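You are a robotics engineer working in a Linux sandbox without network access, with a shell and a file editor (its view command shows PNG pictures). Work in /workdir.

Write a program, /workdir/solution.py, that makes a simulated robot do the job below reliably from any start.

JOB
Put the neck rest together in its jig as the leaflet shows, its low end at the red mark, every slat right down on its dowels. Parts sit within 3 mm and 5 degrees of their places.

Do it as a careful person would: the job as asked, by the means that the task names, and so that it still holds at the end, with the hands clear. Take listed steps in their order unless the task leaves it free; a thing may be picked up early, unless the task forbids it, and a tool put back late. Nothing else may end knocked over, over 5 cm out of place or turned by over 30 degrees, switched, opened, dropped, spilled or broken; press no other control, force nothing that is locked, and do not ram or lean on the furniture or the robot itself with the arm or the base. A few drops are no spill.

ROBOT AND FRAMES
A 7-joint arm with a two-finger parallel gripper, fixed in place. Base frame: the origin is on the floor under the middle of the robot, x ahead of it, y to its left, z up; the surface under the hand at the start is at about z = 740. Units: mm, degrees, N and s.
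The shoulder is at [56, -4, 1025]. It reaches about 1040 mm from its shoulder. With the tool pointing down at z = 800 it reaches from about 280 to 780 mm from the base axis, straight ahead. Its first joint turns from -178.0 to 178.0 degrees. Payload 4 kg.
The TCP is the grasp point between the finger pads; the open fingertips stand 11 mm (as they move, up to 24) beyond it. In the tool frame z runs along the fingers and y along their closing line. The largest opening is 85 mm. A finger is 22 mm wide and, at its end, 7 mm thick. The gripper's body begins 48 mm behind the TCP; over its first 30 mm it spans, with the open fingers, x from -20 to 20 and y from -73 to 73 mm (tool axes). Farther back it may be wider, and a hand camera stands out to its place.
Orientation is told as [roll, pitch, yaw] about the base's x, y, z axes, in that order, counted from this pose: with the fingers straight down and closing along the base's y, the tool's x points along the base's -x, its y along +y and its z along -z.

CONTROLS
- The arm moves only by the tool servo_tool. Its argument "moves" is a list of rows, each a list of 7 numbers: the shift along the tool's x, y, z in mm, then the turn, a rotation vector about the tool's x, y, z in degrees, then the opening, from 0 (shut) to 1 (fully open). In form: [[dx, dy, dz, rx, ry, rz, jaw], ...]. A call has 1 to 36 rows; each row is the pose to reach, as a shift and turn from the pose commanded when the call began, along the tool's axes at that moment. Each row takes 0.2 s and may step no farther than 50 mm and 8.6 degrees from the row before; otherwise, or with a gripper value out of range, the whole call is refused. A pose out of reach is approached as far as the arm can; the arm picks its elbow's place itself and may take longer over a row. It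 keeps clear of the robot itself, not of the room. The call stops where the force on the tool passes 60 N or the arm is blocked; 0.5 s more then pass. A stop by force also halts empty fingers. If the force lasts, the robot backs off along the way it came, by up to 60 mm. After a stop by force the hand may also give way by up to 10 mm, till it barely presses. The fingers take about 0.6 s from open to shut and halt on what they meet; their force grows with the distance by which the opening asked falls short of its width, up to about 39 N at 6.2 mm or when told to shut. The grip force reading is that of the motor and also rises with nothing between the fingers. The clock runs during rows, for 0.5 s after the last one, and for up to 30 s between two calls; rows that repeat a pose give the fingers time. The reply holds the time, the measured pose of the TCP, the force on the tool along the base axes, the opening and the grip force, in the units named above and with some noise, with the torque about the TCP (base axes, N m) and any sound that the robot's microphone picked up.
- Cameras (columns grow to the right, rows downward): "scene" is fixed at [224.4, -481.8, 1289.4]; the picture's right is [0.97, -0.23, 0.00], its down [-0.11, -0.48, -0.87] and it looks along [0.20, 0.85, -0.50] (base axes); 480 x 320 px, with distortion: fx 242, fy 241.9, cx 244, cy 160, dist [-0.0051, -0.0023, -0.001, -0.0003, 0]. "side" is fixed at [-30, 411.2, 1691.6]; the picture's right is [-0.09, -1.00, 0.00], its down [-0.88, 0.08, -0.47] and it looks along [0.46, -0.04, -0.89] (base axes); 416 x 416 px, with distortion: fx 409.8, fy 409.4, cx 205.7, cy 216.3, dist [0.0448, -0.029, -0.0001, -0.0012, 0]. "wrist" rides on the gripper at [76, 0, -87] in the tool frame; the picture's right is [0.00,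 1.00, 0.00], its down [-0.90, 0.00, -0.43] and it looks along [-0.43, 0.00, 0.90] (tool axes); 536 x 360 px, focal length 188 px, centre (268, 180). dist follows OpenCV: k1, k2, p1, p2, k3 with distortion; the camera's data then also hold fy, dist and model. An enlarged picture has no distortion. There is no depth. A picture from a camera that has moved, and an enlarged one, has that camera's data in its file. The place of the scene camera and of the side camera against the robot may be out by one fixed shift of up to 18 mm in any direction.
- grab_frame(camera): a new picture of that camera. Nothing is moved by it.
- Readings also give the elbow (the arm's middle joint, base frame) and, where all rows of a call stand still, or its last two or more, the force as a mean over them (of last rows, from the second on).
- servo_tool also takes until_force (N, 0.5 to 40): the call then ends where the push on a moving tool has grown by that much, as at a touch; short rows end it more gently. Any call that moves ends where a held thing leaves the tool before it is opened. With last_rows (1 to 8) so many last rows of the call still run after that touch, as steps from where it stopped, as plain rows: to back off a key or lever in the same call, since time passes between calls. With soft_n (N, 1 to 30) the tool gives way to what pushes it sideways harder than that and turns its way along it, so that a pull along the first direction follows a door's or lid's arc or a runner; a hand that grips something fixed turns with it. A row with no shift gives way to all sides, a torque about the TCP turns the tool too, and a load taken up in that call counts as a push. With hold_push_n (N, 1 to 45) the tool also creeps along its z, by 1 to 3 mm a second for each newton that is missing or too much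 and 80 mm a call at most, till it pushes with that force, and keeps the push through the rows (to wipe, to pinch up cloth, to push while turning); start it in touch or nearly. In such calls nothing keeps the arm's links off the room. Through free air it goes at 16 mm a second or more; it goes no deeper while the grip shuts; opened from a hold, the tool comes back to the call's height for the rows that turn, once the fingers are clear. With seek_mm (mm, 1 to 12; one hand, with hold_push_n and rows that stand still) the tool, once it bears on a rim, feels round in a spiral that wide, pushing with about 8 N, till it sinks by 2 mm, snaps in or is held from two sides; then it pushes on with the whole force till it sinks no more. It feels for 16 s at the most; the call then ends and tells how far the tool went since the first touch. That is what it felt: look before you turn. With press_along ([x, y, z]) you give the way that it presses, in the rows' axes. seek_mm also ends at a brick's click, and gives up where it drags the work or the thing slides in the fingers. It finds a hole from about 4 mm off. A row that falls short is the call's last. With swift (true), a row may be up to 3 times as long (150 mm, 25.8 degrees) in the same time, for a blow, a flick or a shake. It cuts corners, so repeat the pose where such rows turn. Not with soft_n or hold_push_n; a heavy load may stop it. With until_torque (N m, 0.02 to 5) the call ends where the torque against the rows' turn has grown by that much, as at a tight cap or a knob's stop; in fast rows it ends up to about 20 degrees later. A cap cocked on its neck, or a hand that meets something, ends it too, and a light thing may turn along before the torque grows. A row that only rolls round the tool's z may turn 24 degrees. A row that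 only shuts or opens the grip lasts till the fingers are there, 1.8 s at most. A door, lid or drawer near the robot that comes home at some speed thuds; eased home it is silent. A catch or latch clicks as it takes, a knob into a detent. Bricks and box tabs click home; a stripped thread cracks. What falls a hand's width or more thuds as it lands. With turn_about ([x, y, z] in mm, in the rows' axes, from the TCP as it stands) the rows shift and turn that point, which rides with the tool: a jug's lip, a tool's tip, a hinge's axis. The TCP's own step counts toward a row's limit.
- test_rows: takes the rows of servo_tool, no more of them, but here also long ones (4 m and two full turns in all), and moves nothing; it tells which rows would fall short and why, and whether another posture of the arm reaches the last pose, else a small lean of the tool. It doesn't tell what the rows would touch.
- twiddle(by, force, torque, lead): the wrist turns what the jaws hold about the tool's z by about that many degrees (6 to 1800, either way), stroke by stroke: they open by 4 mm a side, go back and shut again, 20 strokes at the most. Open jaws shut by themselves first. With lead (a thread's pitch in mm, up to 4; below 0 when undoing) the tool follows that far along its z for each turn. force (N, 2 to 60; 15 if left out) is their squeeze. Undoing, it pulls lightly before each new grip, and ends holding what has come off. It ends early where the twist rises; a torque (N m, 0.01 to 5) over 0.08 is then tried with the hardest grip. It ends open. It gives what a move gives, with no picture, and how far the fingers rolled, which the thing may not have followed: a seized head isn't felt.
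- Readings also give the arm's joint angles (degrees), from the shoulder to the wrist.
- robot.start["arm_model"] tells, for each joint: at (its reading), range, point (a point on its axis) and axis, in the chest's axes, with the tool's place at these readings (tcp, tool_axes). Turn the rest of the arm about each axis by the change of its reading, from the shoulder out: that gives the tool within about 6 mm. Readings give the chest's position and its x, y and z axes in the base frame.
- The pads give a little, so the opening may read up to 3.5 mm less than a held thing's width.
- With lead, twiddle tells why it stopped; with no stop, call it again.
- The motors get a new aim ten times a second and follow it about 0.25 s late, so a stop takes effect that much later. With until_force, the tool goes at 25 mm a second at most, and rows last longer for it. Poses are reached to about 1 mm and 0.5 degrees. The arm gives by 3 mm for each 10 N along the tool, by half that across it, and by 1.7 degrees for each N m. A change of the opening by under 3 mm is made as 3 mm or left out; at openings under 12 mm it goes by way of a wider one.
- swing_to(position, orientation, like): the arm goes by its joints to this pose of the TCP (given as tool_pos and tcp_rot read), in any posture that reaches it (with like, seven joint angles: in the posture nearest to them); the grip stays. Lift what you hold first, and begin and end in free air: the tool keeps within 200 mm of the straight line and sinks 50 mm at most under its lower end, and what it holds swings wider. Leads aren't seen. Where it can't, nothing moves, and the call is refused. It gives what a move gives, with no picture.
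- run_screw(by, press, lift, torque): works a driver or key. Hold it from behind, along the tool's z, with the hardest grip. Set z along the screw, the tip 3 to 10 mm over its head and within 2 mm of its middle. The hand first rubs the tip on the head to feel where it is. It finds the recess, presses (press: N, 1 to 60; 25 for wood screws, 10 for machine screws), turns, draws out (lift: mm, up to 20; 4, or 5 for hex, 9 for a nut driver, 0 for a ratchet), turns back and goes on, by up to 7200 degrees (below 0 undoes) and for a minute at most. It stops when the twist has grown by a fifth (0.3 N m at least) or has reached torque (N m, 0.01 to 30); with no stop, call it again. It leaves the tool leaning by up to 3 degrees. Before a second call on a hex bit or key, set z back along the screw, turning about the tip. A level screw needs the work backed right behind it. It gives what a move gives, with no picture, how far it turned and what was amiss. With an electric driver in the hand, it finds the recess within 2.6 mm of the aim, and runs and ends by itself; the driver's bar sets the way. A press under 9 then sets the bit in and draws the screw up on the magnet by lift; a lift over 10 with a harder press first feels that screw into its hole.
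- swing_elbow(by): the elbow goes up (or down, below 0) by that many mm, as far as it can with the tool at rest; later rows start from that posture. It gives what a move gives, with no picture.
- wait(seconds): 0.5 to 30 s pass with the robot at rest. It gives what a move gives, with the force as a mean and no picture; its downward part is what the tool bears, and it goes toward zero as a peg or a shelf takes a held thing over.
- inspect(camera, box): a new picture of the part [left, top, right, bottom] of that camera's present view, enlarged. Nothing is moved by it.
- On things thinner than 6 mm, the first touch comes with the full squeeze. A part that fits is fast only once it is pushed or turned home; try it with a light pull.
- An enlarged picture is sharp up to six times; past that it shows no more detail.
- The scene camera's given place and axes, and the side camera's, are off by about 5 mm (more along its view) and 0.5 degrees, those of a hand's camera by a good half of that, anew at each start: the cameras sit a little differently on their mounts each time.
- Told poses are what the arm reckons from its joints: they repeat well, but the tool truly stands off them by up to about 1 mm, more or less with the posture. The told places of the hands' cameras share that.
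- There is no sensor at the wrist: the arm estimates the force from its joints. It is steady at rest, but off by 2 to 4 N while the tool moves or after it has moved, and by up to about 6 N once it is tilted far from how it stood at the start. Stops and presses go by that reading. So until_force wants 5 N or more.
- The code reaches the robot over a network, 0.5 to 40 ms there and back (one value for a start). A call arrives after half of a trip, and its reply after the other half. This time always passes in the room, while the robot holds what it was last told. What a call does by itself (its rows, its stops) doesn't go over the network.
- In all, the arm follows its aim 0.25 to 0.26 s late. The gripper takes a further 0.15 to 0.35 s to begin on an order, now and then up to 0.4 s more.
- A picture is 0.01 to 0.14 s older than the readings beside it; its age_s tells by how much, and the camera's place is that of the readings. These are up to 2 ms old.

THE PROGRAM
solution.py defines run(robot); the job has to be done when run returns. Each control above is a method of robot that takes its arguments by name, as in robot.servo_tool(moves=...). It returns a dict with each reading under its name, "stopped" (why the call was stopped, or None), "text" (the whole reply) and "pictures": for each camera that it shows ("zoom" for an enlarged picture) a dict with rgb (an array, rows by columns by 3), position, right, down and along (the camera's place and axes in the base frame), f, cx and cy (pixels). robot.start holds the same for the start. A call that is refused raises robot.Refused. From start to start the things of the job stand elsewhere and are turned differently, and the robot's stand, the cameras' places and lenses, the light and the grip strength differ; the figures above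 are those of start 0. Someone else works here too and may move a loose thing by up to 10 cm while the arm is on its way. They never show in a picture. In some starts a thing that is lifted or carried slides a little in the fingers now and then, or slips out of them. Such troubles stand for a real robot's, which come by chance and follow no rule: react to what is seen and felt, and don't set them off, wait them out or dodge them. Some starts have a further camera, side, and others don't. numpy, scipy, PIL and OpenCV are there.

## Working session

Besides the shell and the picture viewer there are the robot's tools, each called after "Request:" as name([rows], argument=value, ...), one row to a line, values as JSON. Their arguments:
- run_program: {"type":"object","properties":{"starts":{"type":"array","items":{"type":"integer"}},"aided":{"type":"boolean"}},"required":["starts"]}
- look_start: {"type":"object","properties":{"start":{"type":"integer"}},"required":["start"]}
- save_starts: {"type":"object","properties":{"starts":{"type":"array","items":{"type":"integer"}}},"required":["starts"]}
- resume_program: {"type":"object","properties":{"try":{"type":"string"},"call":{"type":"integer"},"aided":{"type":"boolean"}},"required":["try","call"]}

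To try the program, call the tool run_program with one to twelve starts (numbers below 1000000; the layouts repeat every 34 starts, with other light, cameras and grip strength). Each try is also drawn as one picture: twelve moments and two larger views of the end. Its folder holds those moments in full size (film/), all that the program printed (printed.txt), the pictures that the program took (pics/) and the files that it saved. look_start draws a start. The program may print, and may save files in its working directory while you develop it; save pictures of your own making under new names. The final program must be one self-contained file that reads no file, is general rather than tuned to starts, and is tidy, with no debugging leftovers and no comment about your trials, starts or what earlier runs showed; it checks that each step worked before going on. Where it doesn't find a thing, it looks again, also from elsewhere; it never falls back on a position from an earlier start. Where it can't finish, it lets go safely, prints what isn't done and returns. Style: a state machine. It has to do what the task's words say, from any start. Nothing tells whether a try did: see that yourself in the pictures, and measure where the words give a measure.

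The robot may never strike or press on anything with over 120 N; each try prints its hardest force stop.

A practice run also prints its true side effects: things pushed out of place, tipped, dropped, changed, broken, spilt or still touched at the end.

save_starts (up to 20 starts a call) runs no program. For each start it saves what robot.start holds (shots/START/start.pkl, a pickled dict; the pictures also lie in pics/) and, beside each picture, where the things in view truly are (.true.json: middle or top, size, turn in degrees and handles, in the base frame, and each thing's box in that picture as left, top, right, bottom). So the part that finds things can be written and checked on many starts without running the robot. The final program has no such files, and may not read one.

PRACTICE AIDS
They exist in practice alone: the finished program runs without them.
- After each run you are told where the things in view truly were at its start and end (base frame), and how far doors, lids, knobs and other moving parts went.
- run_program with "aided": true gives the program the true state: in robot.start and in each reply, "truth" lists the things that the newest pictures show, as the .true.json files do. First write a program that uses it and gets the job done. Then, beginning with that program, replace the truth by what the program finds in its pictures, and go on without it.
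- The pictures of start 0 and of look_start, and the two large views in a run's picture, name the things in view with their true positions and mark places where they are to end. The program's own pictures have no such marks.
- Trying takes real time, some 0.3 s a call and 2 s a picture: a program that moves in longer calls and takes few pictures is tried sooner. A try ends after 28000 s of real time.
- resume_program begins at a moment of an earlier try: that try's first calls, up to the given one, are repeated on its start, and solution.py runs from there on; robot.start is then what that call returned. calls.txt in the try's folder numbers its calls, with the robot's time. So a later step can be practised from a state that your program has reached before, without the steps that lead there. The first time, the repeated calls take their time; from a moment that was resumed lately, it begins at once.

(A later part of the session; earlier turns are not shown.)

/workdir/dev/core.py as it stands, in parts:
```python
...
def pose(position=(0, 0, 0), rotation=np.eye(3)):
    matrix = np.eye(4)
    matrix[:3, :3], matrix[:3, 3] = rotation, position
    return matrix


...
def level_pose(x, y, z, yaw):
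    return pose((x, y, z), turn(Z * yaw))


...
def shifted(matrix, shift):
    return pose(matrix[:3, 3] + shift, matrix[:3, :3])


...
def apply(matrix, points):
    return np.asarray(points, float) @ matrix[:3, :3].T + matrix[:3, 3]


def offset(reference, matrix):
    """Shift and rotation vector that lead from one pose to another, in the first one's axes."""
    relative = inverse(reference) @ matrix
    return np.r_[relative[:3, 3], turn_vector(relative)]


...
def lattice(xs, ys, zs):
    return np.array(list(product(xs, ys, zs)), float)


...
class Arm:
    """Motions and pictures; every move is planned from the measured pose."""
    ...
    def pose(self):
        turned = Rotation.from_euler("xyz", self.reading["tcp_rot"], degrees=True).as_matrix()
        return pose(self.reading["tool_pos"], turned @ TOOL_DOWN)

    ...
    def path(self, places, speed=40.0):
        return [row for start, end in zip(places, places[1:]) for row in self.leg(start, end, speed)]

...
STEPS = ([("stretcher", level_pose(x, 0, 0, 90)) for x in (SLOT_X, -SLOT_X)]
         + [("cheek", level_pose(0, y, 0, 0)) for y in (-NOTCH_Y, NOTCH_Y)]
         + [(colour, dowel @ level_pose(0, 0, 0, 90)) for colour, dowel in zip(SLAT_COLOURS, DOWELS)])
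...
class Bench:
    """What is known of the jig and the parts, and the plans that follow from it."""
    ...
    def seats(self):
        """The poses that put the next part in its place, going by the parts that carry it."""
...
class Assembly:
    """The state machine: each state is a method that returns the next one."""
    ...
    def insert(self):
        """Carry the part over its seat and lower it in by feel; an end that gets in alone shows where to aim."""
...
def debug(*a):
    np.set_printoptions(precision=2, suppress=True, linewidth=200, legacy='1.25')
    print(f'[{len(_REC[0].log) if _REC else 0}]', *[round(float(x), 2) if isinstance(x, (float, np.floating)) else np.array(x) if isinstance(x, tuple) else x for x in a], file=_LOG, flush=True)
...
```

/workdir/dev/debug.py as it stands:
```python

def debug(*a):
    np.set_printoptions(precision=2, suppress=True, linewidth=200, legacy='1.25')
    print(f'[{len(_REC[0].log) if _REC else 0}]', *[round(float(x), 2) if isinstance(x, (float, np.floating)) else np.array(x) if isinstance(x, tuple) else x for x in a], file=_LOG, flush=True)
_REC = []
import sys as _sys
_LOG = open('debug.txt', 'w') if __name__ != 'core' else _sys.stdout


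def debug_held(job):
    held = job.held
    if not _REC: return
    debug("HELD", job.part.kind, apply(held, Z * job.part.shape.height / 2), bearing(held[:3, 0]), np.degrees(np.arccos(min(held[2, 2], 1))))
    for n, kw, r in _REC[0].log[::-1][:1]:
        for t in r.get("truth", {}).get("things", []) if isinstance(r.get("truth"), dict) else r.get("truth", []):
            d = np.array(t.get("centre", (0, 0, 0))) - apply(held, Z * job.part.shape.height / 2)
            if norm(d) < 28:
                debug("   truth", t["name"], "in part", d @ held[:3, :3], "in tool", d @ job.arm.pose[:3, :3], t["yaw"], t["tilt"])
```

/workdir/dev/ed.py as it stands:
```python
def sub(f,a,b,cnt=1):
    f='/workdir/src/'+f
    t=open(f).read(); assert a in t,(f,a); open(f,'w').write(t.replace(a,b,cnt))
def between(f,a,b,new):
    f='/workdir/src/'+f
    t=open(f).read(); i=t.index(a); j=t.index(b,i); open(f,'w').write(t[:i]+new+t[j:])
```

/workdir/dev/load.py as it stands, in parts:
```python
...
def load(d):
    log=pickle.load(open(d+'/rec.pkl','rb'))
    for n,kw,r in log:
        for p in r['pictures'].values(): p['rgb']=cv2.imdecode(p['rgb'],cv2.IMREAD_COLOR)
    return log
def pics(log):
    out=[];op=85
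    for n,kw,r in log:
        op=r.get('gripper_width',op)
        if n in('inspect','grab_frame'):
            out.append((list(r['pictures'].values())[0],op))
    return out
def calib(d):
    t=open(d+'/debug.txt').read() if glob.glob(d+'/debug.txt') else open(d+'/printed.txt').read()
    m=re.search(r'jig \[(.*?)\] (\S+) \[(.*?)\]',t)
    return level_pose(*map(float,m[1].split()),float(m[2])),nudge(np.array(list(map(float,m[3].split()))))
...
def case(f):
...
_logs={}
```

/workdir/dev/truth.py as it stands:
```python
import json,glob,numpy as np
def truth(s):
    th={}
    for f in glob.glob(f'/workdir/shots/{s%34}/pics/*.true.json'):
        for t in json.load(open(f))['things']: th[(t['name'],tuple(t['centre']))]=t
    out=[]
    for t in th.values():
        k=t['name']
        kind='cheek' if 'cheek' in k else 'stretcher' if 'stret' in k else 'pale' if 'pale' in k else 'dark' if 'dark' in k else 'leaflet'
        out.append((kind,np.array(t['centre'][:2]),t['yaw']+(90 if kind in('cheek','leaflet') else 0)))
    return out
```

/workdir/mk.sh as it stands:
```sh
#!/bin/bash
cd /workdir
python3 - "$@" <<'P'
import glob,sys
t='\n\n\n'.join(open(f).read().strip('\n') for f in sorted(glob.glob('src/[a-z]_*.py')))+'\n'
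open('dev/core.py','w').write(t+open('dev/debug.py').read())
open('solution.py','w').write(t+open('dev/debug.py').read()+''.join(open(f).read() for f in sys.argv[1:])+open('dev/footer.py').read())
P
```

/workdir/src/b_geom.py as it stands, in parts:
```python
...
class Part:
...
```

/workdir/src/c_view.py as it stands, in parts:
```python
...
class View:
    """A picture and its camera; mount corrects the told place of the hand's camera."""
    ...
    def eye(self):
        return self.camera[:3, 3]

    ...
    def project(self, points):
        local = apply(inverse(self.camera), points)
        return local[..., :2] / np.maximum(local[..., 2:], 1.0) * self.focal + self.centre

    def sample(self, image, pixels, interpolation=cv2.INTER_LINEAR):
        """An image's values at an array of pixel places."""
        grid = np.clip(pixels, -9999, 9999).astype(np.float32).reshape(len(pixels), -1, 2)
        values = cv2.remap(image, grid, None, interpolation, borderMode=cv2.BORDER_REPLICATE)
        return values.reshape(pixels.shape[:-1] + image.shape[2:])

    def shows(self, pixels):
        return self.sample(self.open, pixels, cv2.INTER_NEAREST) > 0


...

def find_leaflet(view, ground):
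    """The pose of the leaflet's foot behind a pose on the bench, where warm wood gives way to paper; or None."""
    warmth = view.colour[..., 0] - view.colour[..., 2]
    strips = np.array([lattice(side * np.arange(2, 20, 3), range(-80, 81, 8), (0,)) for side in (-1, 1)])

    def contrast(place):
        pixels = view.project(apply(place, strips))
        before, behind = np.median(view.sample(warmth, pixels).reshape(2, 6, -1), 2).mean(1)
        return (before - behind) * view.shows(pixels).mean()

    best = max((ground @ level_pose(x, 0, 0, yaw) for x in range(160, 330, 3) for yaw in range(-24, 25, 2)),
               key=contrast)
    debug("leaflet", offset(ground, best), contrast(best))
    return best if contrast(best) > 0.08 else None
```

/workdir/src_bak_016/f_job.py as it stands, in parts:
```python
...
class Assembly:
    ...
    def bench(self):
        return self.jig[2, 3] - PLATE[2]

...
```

```bash
cd /workdir; for d in runs/038*; do echo -n "$d "; grep -hE "leaflet|LEAF|TROUBLE" $d/debug.txt | tr '\n' ' '; echo; done; python3 - <<'E'
import cv2,numpy as np,glob
o=[]
for d in sorted(glob.glob('/workdir/runs/038*')):
    c=cv2.resize(cv2.imread(sorted(glob.glob(d+'/pics/*_zoom.png')+glob.glob(d+'/pics/*_wrist.png'))[-2]),(400,268)); cv2.putText(c,d[-7:],(5,20),0,0.6,(0,0,255),2); o.append(c)
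cv2.imwrite('/workdir/view/a.png',np.vstack([np.hstack(o[i:i+4]) for i in (0,4,8)]))
E
```

```text
runs/038_start1 [26] leaflet [247.   0.   0.   0.   0.  -6.] 0.16 [26] LEAF error [2.38 2.09] 
runs/038_start12 [27] leaflet [280.   0.   0.  -0.  -0. -12.] 0.17 [27] LEAF error [ 2.48 -2.1 ] 
runs/038_start16 [26] leaflet [196.   0.   0.  -0.  -0.  -2.] 0.16 [26] LEAF error [ 1.76 -0.11] 
runs/038_start18 [26] leaflet [253.  -0.   0.   0.   0. -18.] 0.21 [26] LEAF error [75.21  0.23] 
runs/038_start20 [26] leaflet [190.   0.   0.   0.  -0.  -8.] 0.17 [26] LEAF error [ 3.54 -2.91] 
runs/038_start22 [26] leaflet [220.   0.   0.   0.   0.  18.] 0.17 [26] LEAF error [-0.21  0.02] 
runs/038_start26 [27] leaflet [247.  -0.   0.   0.   0.   2.] 0.17 [27] LEAF error [  2.14 -13.04] 
runs/038_start3 [26] leaflet [229.   0.   0.   0.  -0.  18.] 0.17 [26] LEAF error [1.27 0.98] 
runs/038_start30 [26] leaflet [226.   0.   0.   0.  -0. -14.] 0.18 [26] LEAF error [ 2.08 -3.82] 
runs/038_start33 [26] leaflet [286.   0.   0.   0.  -0. -12.] 0.15 [26] LEAF error [ 2.1  -2.95] 
runs/038_start7 [27] leaflet [277.  -0.   0.  -0.   0.  -4.] 0.15 [27] LEAF error [0.   0.16] 
runs/038_start9 [26] leaflet [274.   0.   0.   0.   0.   0.] 0.16 [26] LEAF error [1.91 2.87] 
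```

View /workdir/view/a.png

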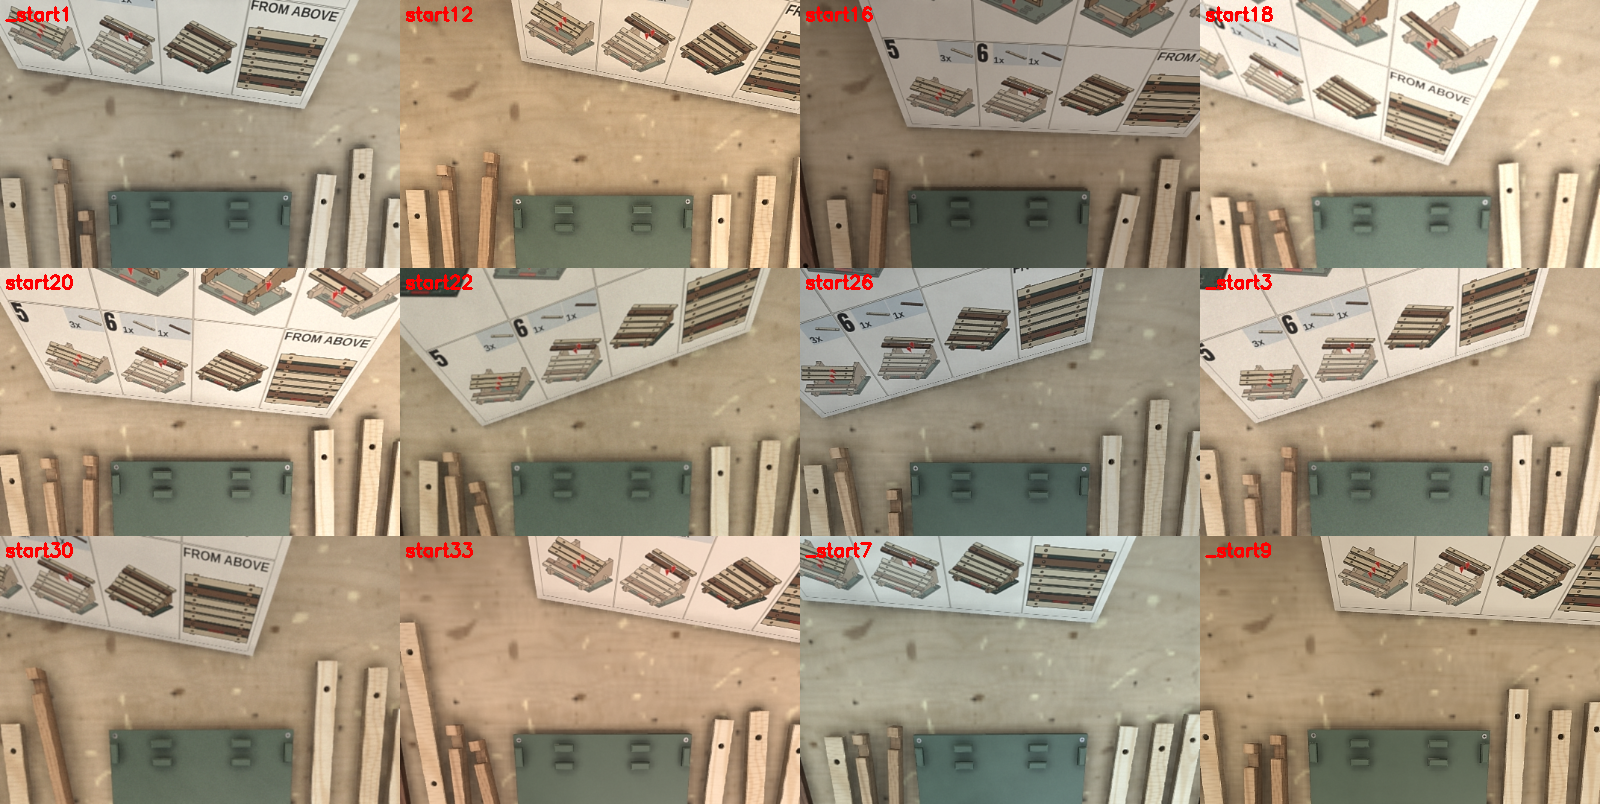

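```bash
cd /workdir; python3 - <<'E'
import sys; sys.path.insert(0,'dev')
from ed import *
t=open('src/c_view.py').read(); t=t[:t.index('def find_leaflet')]+'''def find_leaflet(view, ground):
    """The pose of the leaflet's foot behind a pose on the bench, where warm wood gives way to paper; or None."""
    warmth = view.colour[..., 0] - view.colour[..., 2]
    strips = lattice((-7, -5, -3, 3, 5, 7), range(-76, 77, 4), (0,))

    def judged(place):
        wood, paper = view.sample(warmth, view.project(apply(place, strips))).reshape(2, 3, -1).mean(1)
        return np.percentile(wood - 2 * paper, 25), np.percentile(wood - paper, 25), place

    _, contrast, foot = max((judged(ground @ level_pose(x, 0, 0, yaw)) for x in range(160, 320, 2)
                             for yaw in range(-24, 25, 2)), key=lambda candidate: candidate[0])
    debug("leaflet", offset(ground, foot), contrast)
    return foot if contrast > 0.08 else None
'''
open('src/c_view.py','w').write(t)
E
./mk.sh; cat > dev/t40.py <<'E'
from load import *
import core,time
out=[]
core.debug=lambda *a:out.append(a)
for d in sorted(glob.glob('/workdir/runs/038*')+glob.glob('/workdir/runs/037_start24')+glob.glob('/workdir/runs/037_start22')):
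    log=load(d); jig,m=calib(d); ground=shifted(jig,-12*Z)
    t=[t for n,kw,r in log for t in r.get('truth',[]) if 'leaflet' in t['name']][0]
    true=level_pose(*t['centre'][:2],740,t['yaw']+90)@pose(-96.5*X)
    P=pics(log)
    vs=[View(p,m,o) for p,o in (P[-2:] if '038' in d else P)]
    line=apply(true,lattice((0,),(0,),(0,)))*0+apply(ground,lattice((offset(ground,true)[0],),(-80,80),(0,)))
    vs=[v for v in vs if v.shows(v.project(line)).all()][-8:]
    res=[]
    for v in vs:
        t0=time.time(); f=find_leaflet(v,ground); res.append((None if f is None else offset(true,f)[[0,5]].round().tolist(),round(float(out[-1][2]),2)))
    print(d[-11:],res,round(time.time()-t0,1))
E
python3 dev/t40.py
```

```text
037_start22 [([2.0, 0.0], 0.17), ([2.0, 0.0], 0.16), ([2.0, 0.0], 0.16), ([2.0, 0.0], 0.16), ([2.0, 2.0], 0.15), ([-0.0, 0.0], 0.15), ([2.0, 2.0], 0.14), ([2.0, 2.0], 0.12)] 0.3
037_start24 [([2.0, 1.0], 0.16), ([4.0, -1.0], 0.15), ([2.0, -1.0], 0.15), ([2.0, -1.0], 0.15), ([2.0, 1.0], 0.16), ([2.0, -1.0], 0.15), ([2.0, 1.0], 0.16), ([2.0, 1.0], 0.15)] 0.3
/038_start1 [([1.0, 0.0], 0.16), ([3.0, 0.0], 0.16)] 0.3
038_start12 [([1.0, -0.0], 0.16), ([1.0, -0.0], 0.16)] 0.3
038_start16 [([2.0, -0.0], 0.15), ([2.0, -0.0], 0.15)] 0.3
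038_start18 [([2.0, 0.0], 0.15), ([0.0, 0.0], 0.15)] 0.3
038_start20 [([4.0, -1.0], 0.15), ([4.0, -1.0], 0.15)] 0.3
038_start22 [([-0.0, 0.0], 0.16), ([-0.0, 0.0], 0.16)] 0.3
038_start26 [([1.0, 1.0], 0.15), ([1.0, 1.0], 0.16)] 0.3
/038_start3 [([2.0, 1.0], 0.15), ([0.0, -1.0], 0.15)] 0.3
038_start30 [([2.0, 0.0], 0.18), ([2.0, 0.0], 0.18)] 0.2
038_start33 [([0.0, -1.0], 0.15), ([0.0, -1.0], 0.14)] 0.3
/038_start7 [([-1.0, 0.0], 0.15), ([-1.0, 0.0], 0.15)] 0.3
/038_start9 [([2.0, -1.0], 0.15), ([2.0, -1.0], 0.14)] 0.3
```

```bash
cd /workdir; cat > dev/mkresume.py <<'E'
from load import *
d,step=sys.argv[1],int(sys.argv[2]); extra=sys.argv[3] if len(sys.argv)>3 else ''
f=sorted(glob.glob(f'/workdir/runs/{d}/astray*.pkl'),key=lambda f:int(f.split('_')[-2]))[-1]
vs,kind,near,level,known,res,b,T=case(f)
import load as L
log=list(L._logs.values())[0]; jig,m=calib('/workdir/runs/'+d)
while b.step<step: b.placed[b.step]=Part(STEPS[b.step][0],b.seats()[0])
open('/workdir/dev/resume_main.py','w').write(f'''

_init = Arm.__init__
def _arm_init(self, robot):
    robot.start = dict(robot.wait(seconds=0.5), arm_model={{"point": {np.array(log[0][2]["arm_model"]["point"]).tolist()}}})
    robot.start["pictures"] = robot.grab_frame(camera="wrist")["pictures"]
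    _init(self, robot)
Arm.__init__ = _arm_init
def _locate(self):
    self.arm.mount = np.array({m.tolist()})
    self.bench = Bench(self.arm, np.array({jig.tolist()}))
    self.bench.placed = [p and Part(p[0], np.array(p[1])) for p in {[p and (p.kind,p.pose.tolist()) for p in b.placed]}]
    debug("jig", self.bench.jig[:3, 3], self.bench.facing, offset(np.eye(4), self.arm.mount))
    self.setbacks = 1
    return self.search
Assembly.locate_jig = _locate
{extra}
''')
E
grep -m1 -n "cannot be taken" runs/037_start7/debug.txt runs/037_start24/debug.txt | cut -c1-120; python3 dev/mkresume.py 037_start7 10 "Bench.plan_grasp0 = Bench.plan_grasp; Assembly.locate_leaflet = lambda self: (setattr(self.bench, 'leaflet', self.bench.jig @ pose((180, 0, -12))), self.choose)[1]"; ./mk.sh dev/resume_main.py; sed -n 480,500p runs/037_start7/calls.txt | cut -c1-100
```

```text
runs/037_start7/debug.txt:434:[496] TROUBLE choose a pale part cannot be taken  time: 1231.6 | tool_pos: [554.1, 88.3, 1
runs/037_start24/debug.txt:318:[386] TROUBLE choose a pale part cannot be taken  time: 889.0 | tool_pos: [667.7, -54.4, 
480 1207.3 s inspect
481 1208.8 s servo_tool
482 1214.6 s servo_tool
483 1214.6 s inspect
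484 1215.8 s servo_tool
485 1217.0 s servo_tool
486 1218.1 s servo_tool
487 1220.0 s servo_tool
488 1220.0 s inspect
489 1221.8 s servo_tool
490 1223.2 s servo_tool
491 1224.9 s servo_tool
492 1227.3 s servo_tool
493 1228.7 s servo_tool
494 1231.6 s servo_tool
495 1231.7 s inspect
496 1235.3 s servo_tool
497 1239.0 s servo_tool
498 1239.1 s inspect
499 1243.6 s servo_tool
500 1243.7 s inspect
```

Request:
resume_program(try="037_start7", call=495, aided=true)

```text
start 7: the program ran to its end; ended at 1426 s after 72 calls; force stops 0; side effects: none; picture: runs/039_start7/film.png
truly, at the start (base frame, mm): notched stretcher middle [469.0, 178.0, 754.0], turned -6.0 degrees; notched stretcher middle [457.0, 223.0, 754.0], turned 0.0 degrees; dowelled cheek middle [466.0, 402.0, 793.0], turned -87.0 degrees; dowelled cheek middle [457.0, 468.0, 793.0], turned -86.0 degrees; pale drilled slat middle [452.0, -199.0, 747.0], turned -2.0 degrees; dark drilled slat middle [455.0, -363.0, 747.0], turned -1.0 degrees; pale drilled slat middle [456.0, -262.0, 747.0], turned 1.0 degrees; pale drilled slat middle [470.0, -308.0, 747.0], turned 0.0 degrees; pale drilled slat middle [437.0, 269.0, 747.0], turned -1.0 degrees; dark drilled slat middle [446.0, 344.0, 747.0], turned 3.0 degrees; pale drilled slat middle [503.0, -462.0, 747.0], turned -19.0 degrees
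truly, at the end (base frame, mm): notched stretcher middle [545.0, 0.0, 766.0], turned 90.0 degrees; notched stretcher middle [405.0, 0.0, 766.0], turned -90.0 degrees; dowelled cheek middle [475.0, -100.0, 805.0], turned -90.0 degrees; dowelled cheek middle [474.0, 100.0, 805.0], turned -90.0 degrees; pale drilled slat middle [590.0, 0.0, 851.0], turned 90.0 degrees; dark drilled slat middle [397.0, 0.0, 798.0], turned -90.0 degrees; pale drilled slat middle [509.0, 0.0, 835.0], turned -90.0 degrees; pale drilled slat middle [472.0, 0.0, 820.0], turned -90.0 degrees; pale drilled slat middle [435.0, 0.0, 807.0], turned -90.0 degrees; dark drilled slat middle [548.0, 0.0, 847.0], turned -90.0 degrees; pale drilled slat middle [358.0, 0.0, 793.0], turned -90.0 degrees
```

```bash
cd /workdir; grep -v "in place" runs/039_start7/debug.txt | cut -c1-220; python3 dev/mkresume.py 037_start24 10; ./mk.sh dev/resume_main.py
```

```text
[3] jig [474.1    0.89 751.7 ] 0.15 [ 1.42  2.03  0.2  -0.06  0.15  0.07]
[9] route 10.0 6.0 20 29
[13] survey [('pale', [59.0, 164.0, -12.0])] []
[13] drag [533.07 164.65 747.2 ] [533.05 172.16 781.71] [ 0.   -0.31 -0.95] [-60.27 103.77   0.  ]
[17] dragged [-98.07  59.3  -17.55  -0.15  -0.2    0.14] [0.9, -1.3, 0.7] None
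[24]    flat 0.46 0.46 1.27
[24]    confirm 0.67 0.68 1.0
[24] astray pale [514.71 181.93 739.7 ] -177.93 -0.0 0.46 [0.45 0.45 0.45 0.45 0.44 0.44]
[24]    flat 0.0 0.0 7.19
[24]    confirm 0.02 0.13 0.0
[24] rediscover pale [(array([514.7 , 181.93, 747.2 ]), 0, 0.46), (array([514.71, 181.93, 747.2 ]), 0, 0.46)]
[24] survey [('pale', [41.0, 181.0, -12.0])] []
[24] == step 10 pale [514.7  181.93 739.7 ] roll -0.0 hand [75.92  0.   27.05] [ 0.17 -0.   -0.98] 33.0 33.79 False 0 0
[26] approach [-0.11 -0.17  0.   -0.   -0.    0.08] 0.75 [29.3, 33.1, 11.9, 91.8, -4.9, 46.2, -14.5]
[28] approach [ 0.23 -0.03 -0.   -0.    0.   -0.02] 0.74 [26.7, 44.4, 9.8, 92.6, -6.9, 34.0, -12.7]
[29] down [ 0.3  -0.33  0.11  0.11 -0.   -0.07] 32.8
[30] shut 28.8 28.3 [ 0.34 -0.53 -0.09  0.11 -0.   -0.07]
[31] taken [ 0.34  0.45 -0.   -0.    0.    0.24] 0.72
[31] HELD pale [515.28 181.87 747.61] 2.39 0.0
[31]    truth pale drilled slat in part [ 0.69 -0.9   0.39] in tool [ 0.75  0.9  -0.26] -178.0 0
[31] slide [ 0.  0. -0.]
[32] put down at [ 15. 255. -12.] 30.0 0.0
[34] in hand [-0.    0.   -0.71] 0.64 [-0.02  0.01 -0.9  -0.   -0.06  0.  ] 0.64 28.8
[34] HELD pale [487.39 255.45 771.98] 30.07 0.0
[34]    truth pale drilled slat in part [ 0.3  -0.7   0.02] in tool [0.3  0.7  0.03] -150.0 0
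[35] set [31.2, 47.8, 0.9, 90.7, -1.1, 31.3, 0.2]
[35] HELD pale [488.29 255.55 747.18] 30.07 0.0
[35]    truth pale drilled slat in part [ 0.34 -0.84  0.82] in tool [ 0.48  0.83 -0.75] -150.0 0
[41] elbow [90.3, 27.0, 35.3, 86.4, 12.9, 73.3, -97.7] [83.8, 25.7, 24.9, 86.0, 17.6, 74.6, -102.2]
[45]    flat 0.38 0.41 1.75
[45]    confirm 0.63 0.65 1.0
[45] astray pale [487.43 255.99 739.7 ] 30.01 -0.0 0.41 [0.4  0.4  0.4  0.39 0.39 0.39]
[45]    flat 0.38 0.41 1.67
[45]    confirm 0.63 0.65 1.0
[45] rediscover pale [(array([487.43, 255.99, 747.2 ]), 0, 0.41), (array([487.43, 255.99, 747.2 ]), 0, 0.41), (array([487.43, 255.99, 747.2 ]), 0, 0.41)]
[45] survey [('pale', [14.0, 255.0, -12.0])] []
[45] == step 10 pale [487.43 255.99 739.7 ] roll -0.0 hand [-4.08  0.   27.05] [ 0.17 -0.   -0.98] 39.0 3.34 True 0 0
[47] approach [-0.45 -0.09 -0.    0.    0.   -0.03] 0.4 [42.0, 25.7, 15.3, 105.8, -10.1, 39.9, 8.6]
[49] approach [ 0.9   0.22  0.    0.   -0.    0.04] 0.69 [37.4, 38.3, 9.8, 107.2, -14.8, 25.5, 12.3]
[51] down [ 0.34 -0.1  -0.39 -0.07  0.2  -0.18] 40.0
[52] shut 28.8 29.1 [ 0.05  0.51 -0.75 -0.05 -0.3   0.31]
[53] taken [-0.59 -0.03 -0.    0.    0.   -0.35] 0.78
[53] HELD pale [487.58 255.51 747.37] 29.69 0.46
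[53]    truth pale drilled slat in part [ 0.11 -0.65  0.63] in tool [ 0.22  0.65 -0.6 ] -151.0 0
[53] slide [ 0.  0. -0.]
[57] in hand [ 0.02 -0.01 -0.27] 0.68 [-0.08 -0.05  0.44  0.01  0.4   0.02] 0.69 28.8
[57] HELD pale [589.31   1.18 880.59] -89.43 0.59
[57]    truth pale drilled slat in part [1.19 0.68 0.4 ] in tool [ 1.24 -0.68 -0.2 ] 90.0 0
[59] insert False [-0.16  0.01  7.22  0.04  0.07 -0.29] [-1.6, -0.4, 0.4] [33.9, 47.0, 51.5, 84.4, -28.7, 63.6, -70.2]
[60] ends [-0.18 -0.49  6.96] [-0.18  0.52  7.48] 0.08 0.79
[64] pressed 0.37
[66] elbow [34.5, 45.6, 53.1, 83.0, -28.0, 66.4, -69.9] [21.1, 39.0, 26.4, 82.3, -7.6, 61.7, -85.9]
[70] route 10.0 0.0 24 27
```

Request:
resume_program(try="037_start24", call=385, aided=true)

```text
start 24: the program ran to its end; ended at 1002 s after 48 calls; force stops 0; side effects: none; picture: runs/040_start24/film.png
truly, at the start (base frame, mm): notched stretcher middle [336.0, 455.0, 754.0], turned 50.0 degrees; notched stretcher middle [276.0, 459.0, 754.0], turned 45.0 degrees; dowelled cheek middle [147.0, 579.0, 793.0], turned -45.0 degrees; dowelled cheek middle [89.0, 635.0, 793.0], turned -45.0 degrees; pale drilled slat middle [623.0, 218.0, 747.0], turned 44.0 degrees; dark drilled slat middle [706.0, 32.0, 747.0], turned 46.0 degrees; pale drilled slat middle [641.0, 143.0, 747.0], turned 42.0 degrees; pale drilled slat middle [643.0, 53.0, 747.0], turned 43.0 degrees; pale drilled slat middle [277.0, 524.0, 747.0], turned 44.0 degrees; dark drilled slat middle [174.0, 521.0, 747.0], turned -132.0 degrees; pale drilled slat middle [739.0, -45.0, 747.0], turned 58.0 degrees; leaflet middle [694.0, 553.0, 873.0], turned -40.0 degrees
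truly, at the end (base frame, mm): notched stretcher middle [491.0, 350.0, 766.0], turned -45.0 degrees; notched stretcher middle [392.0, 251.0, 766.0], turned -45.0 degrees; dowelled cheek middle [512.0, 230.0, 805.0], turned -45.0 degrees; dowelled cheek middle [371.0, 371.0, 805.0], turned -45.0 degrees; pale drilled slat middle [359.0, 218.0, 793.0], turned -45.0 degrees; dark drilled slat middle [387.0, 246.0, 798.0], turned -45.0 degrees; pale drilled slat middle [414.0, 273.0, 807.0], turned -45.0 degrees; pale drilled slat middle [440.0, 299.0, 820.0], turned -45.0 degrees; pale drilled slat middle [466.0, 325.0, 835.0], turned -45.0 degrees; dark drilled slat middle [494.0, 353.0, 847.0], turned -45.0 degrees; pale drilled slat middle [523.0, 382.0, 851.0], turned 135.0 degrees
```

```bash
cd /workdir; ls; cat mkfinal.sh; wc -l src/*.py
```

```text
cases
dev
final_031.py
mk.sh
mkfinal.sh
mont.py
pics
runs
shots
solution.py
src
src_bak_016
src_bak_024
src_bak_027
src_bak_034
src_bak_035
src_bak_037
start0
view
#!/bin/bash
cd /workdir
python3 - <<'P'
import glob,re
t='\n\n\n'.join(open(f).read().strip('\n') for f in sorted(glob.glob('src/[a-z]_*.py')))+'\n'
lines=[l for l in t.split('\n') if not re.search(r'\bdebug(_held)?\(',l)]
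t='\n'.join(lines)
open('solution.py','w').write(t)
compile(t,'solution.py','exec')
print(len(lines),'lines; longest',max(map(len,lines)))
for i,l in enumerate(lines):
    if len(l)>120: print(i+1,len(l))
P
python3 -m pyflakes solution.py 2>&1 | head
   15 src/a_head.py
  322 src/b_geom.py
  201 src/c_view.py
  258 src/d_find.py
  219 src/e_arm.py
  319 src/f_plan.py
  517 src/g_job.py
 1851 total
```

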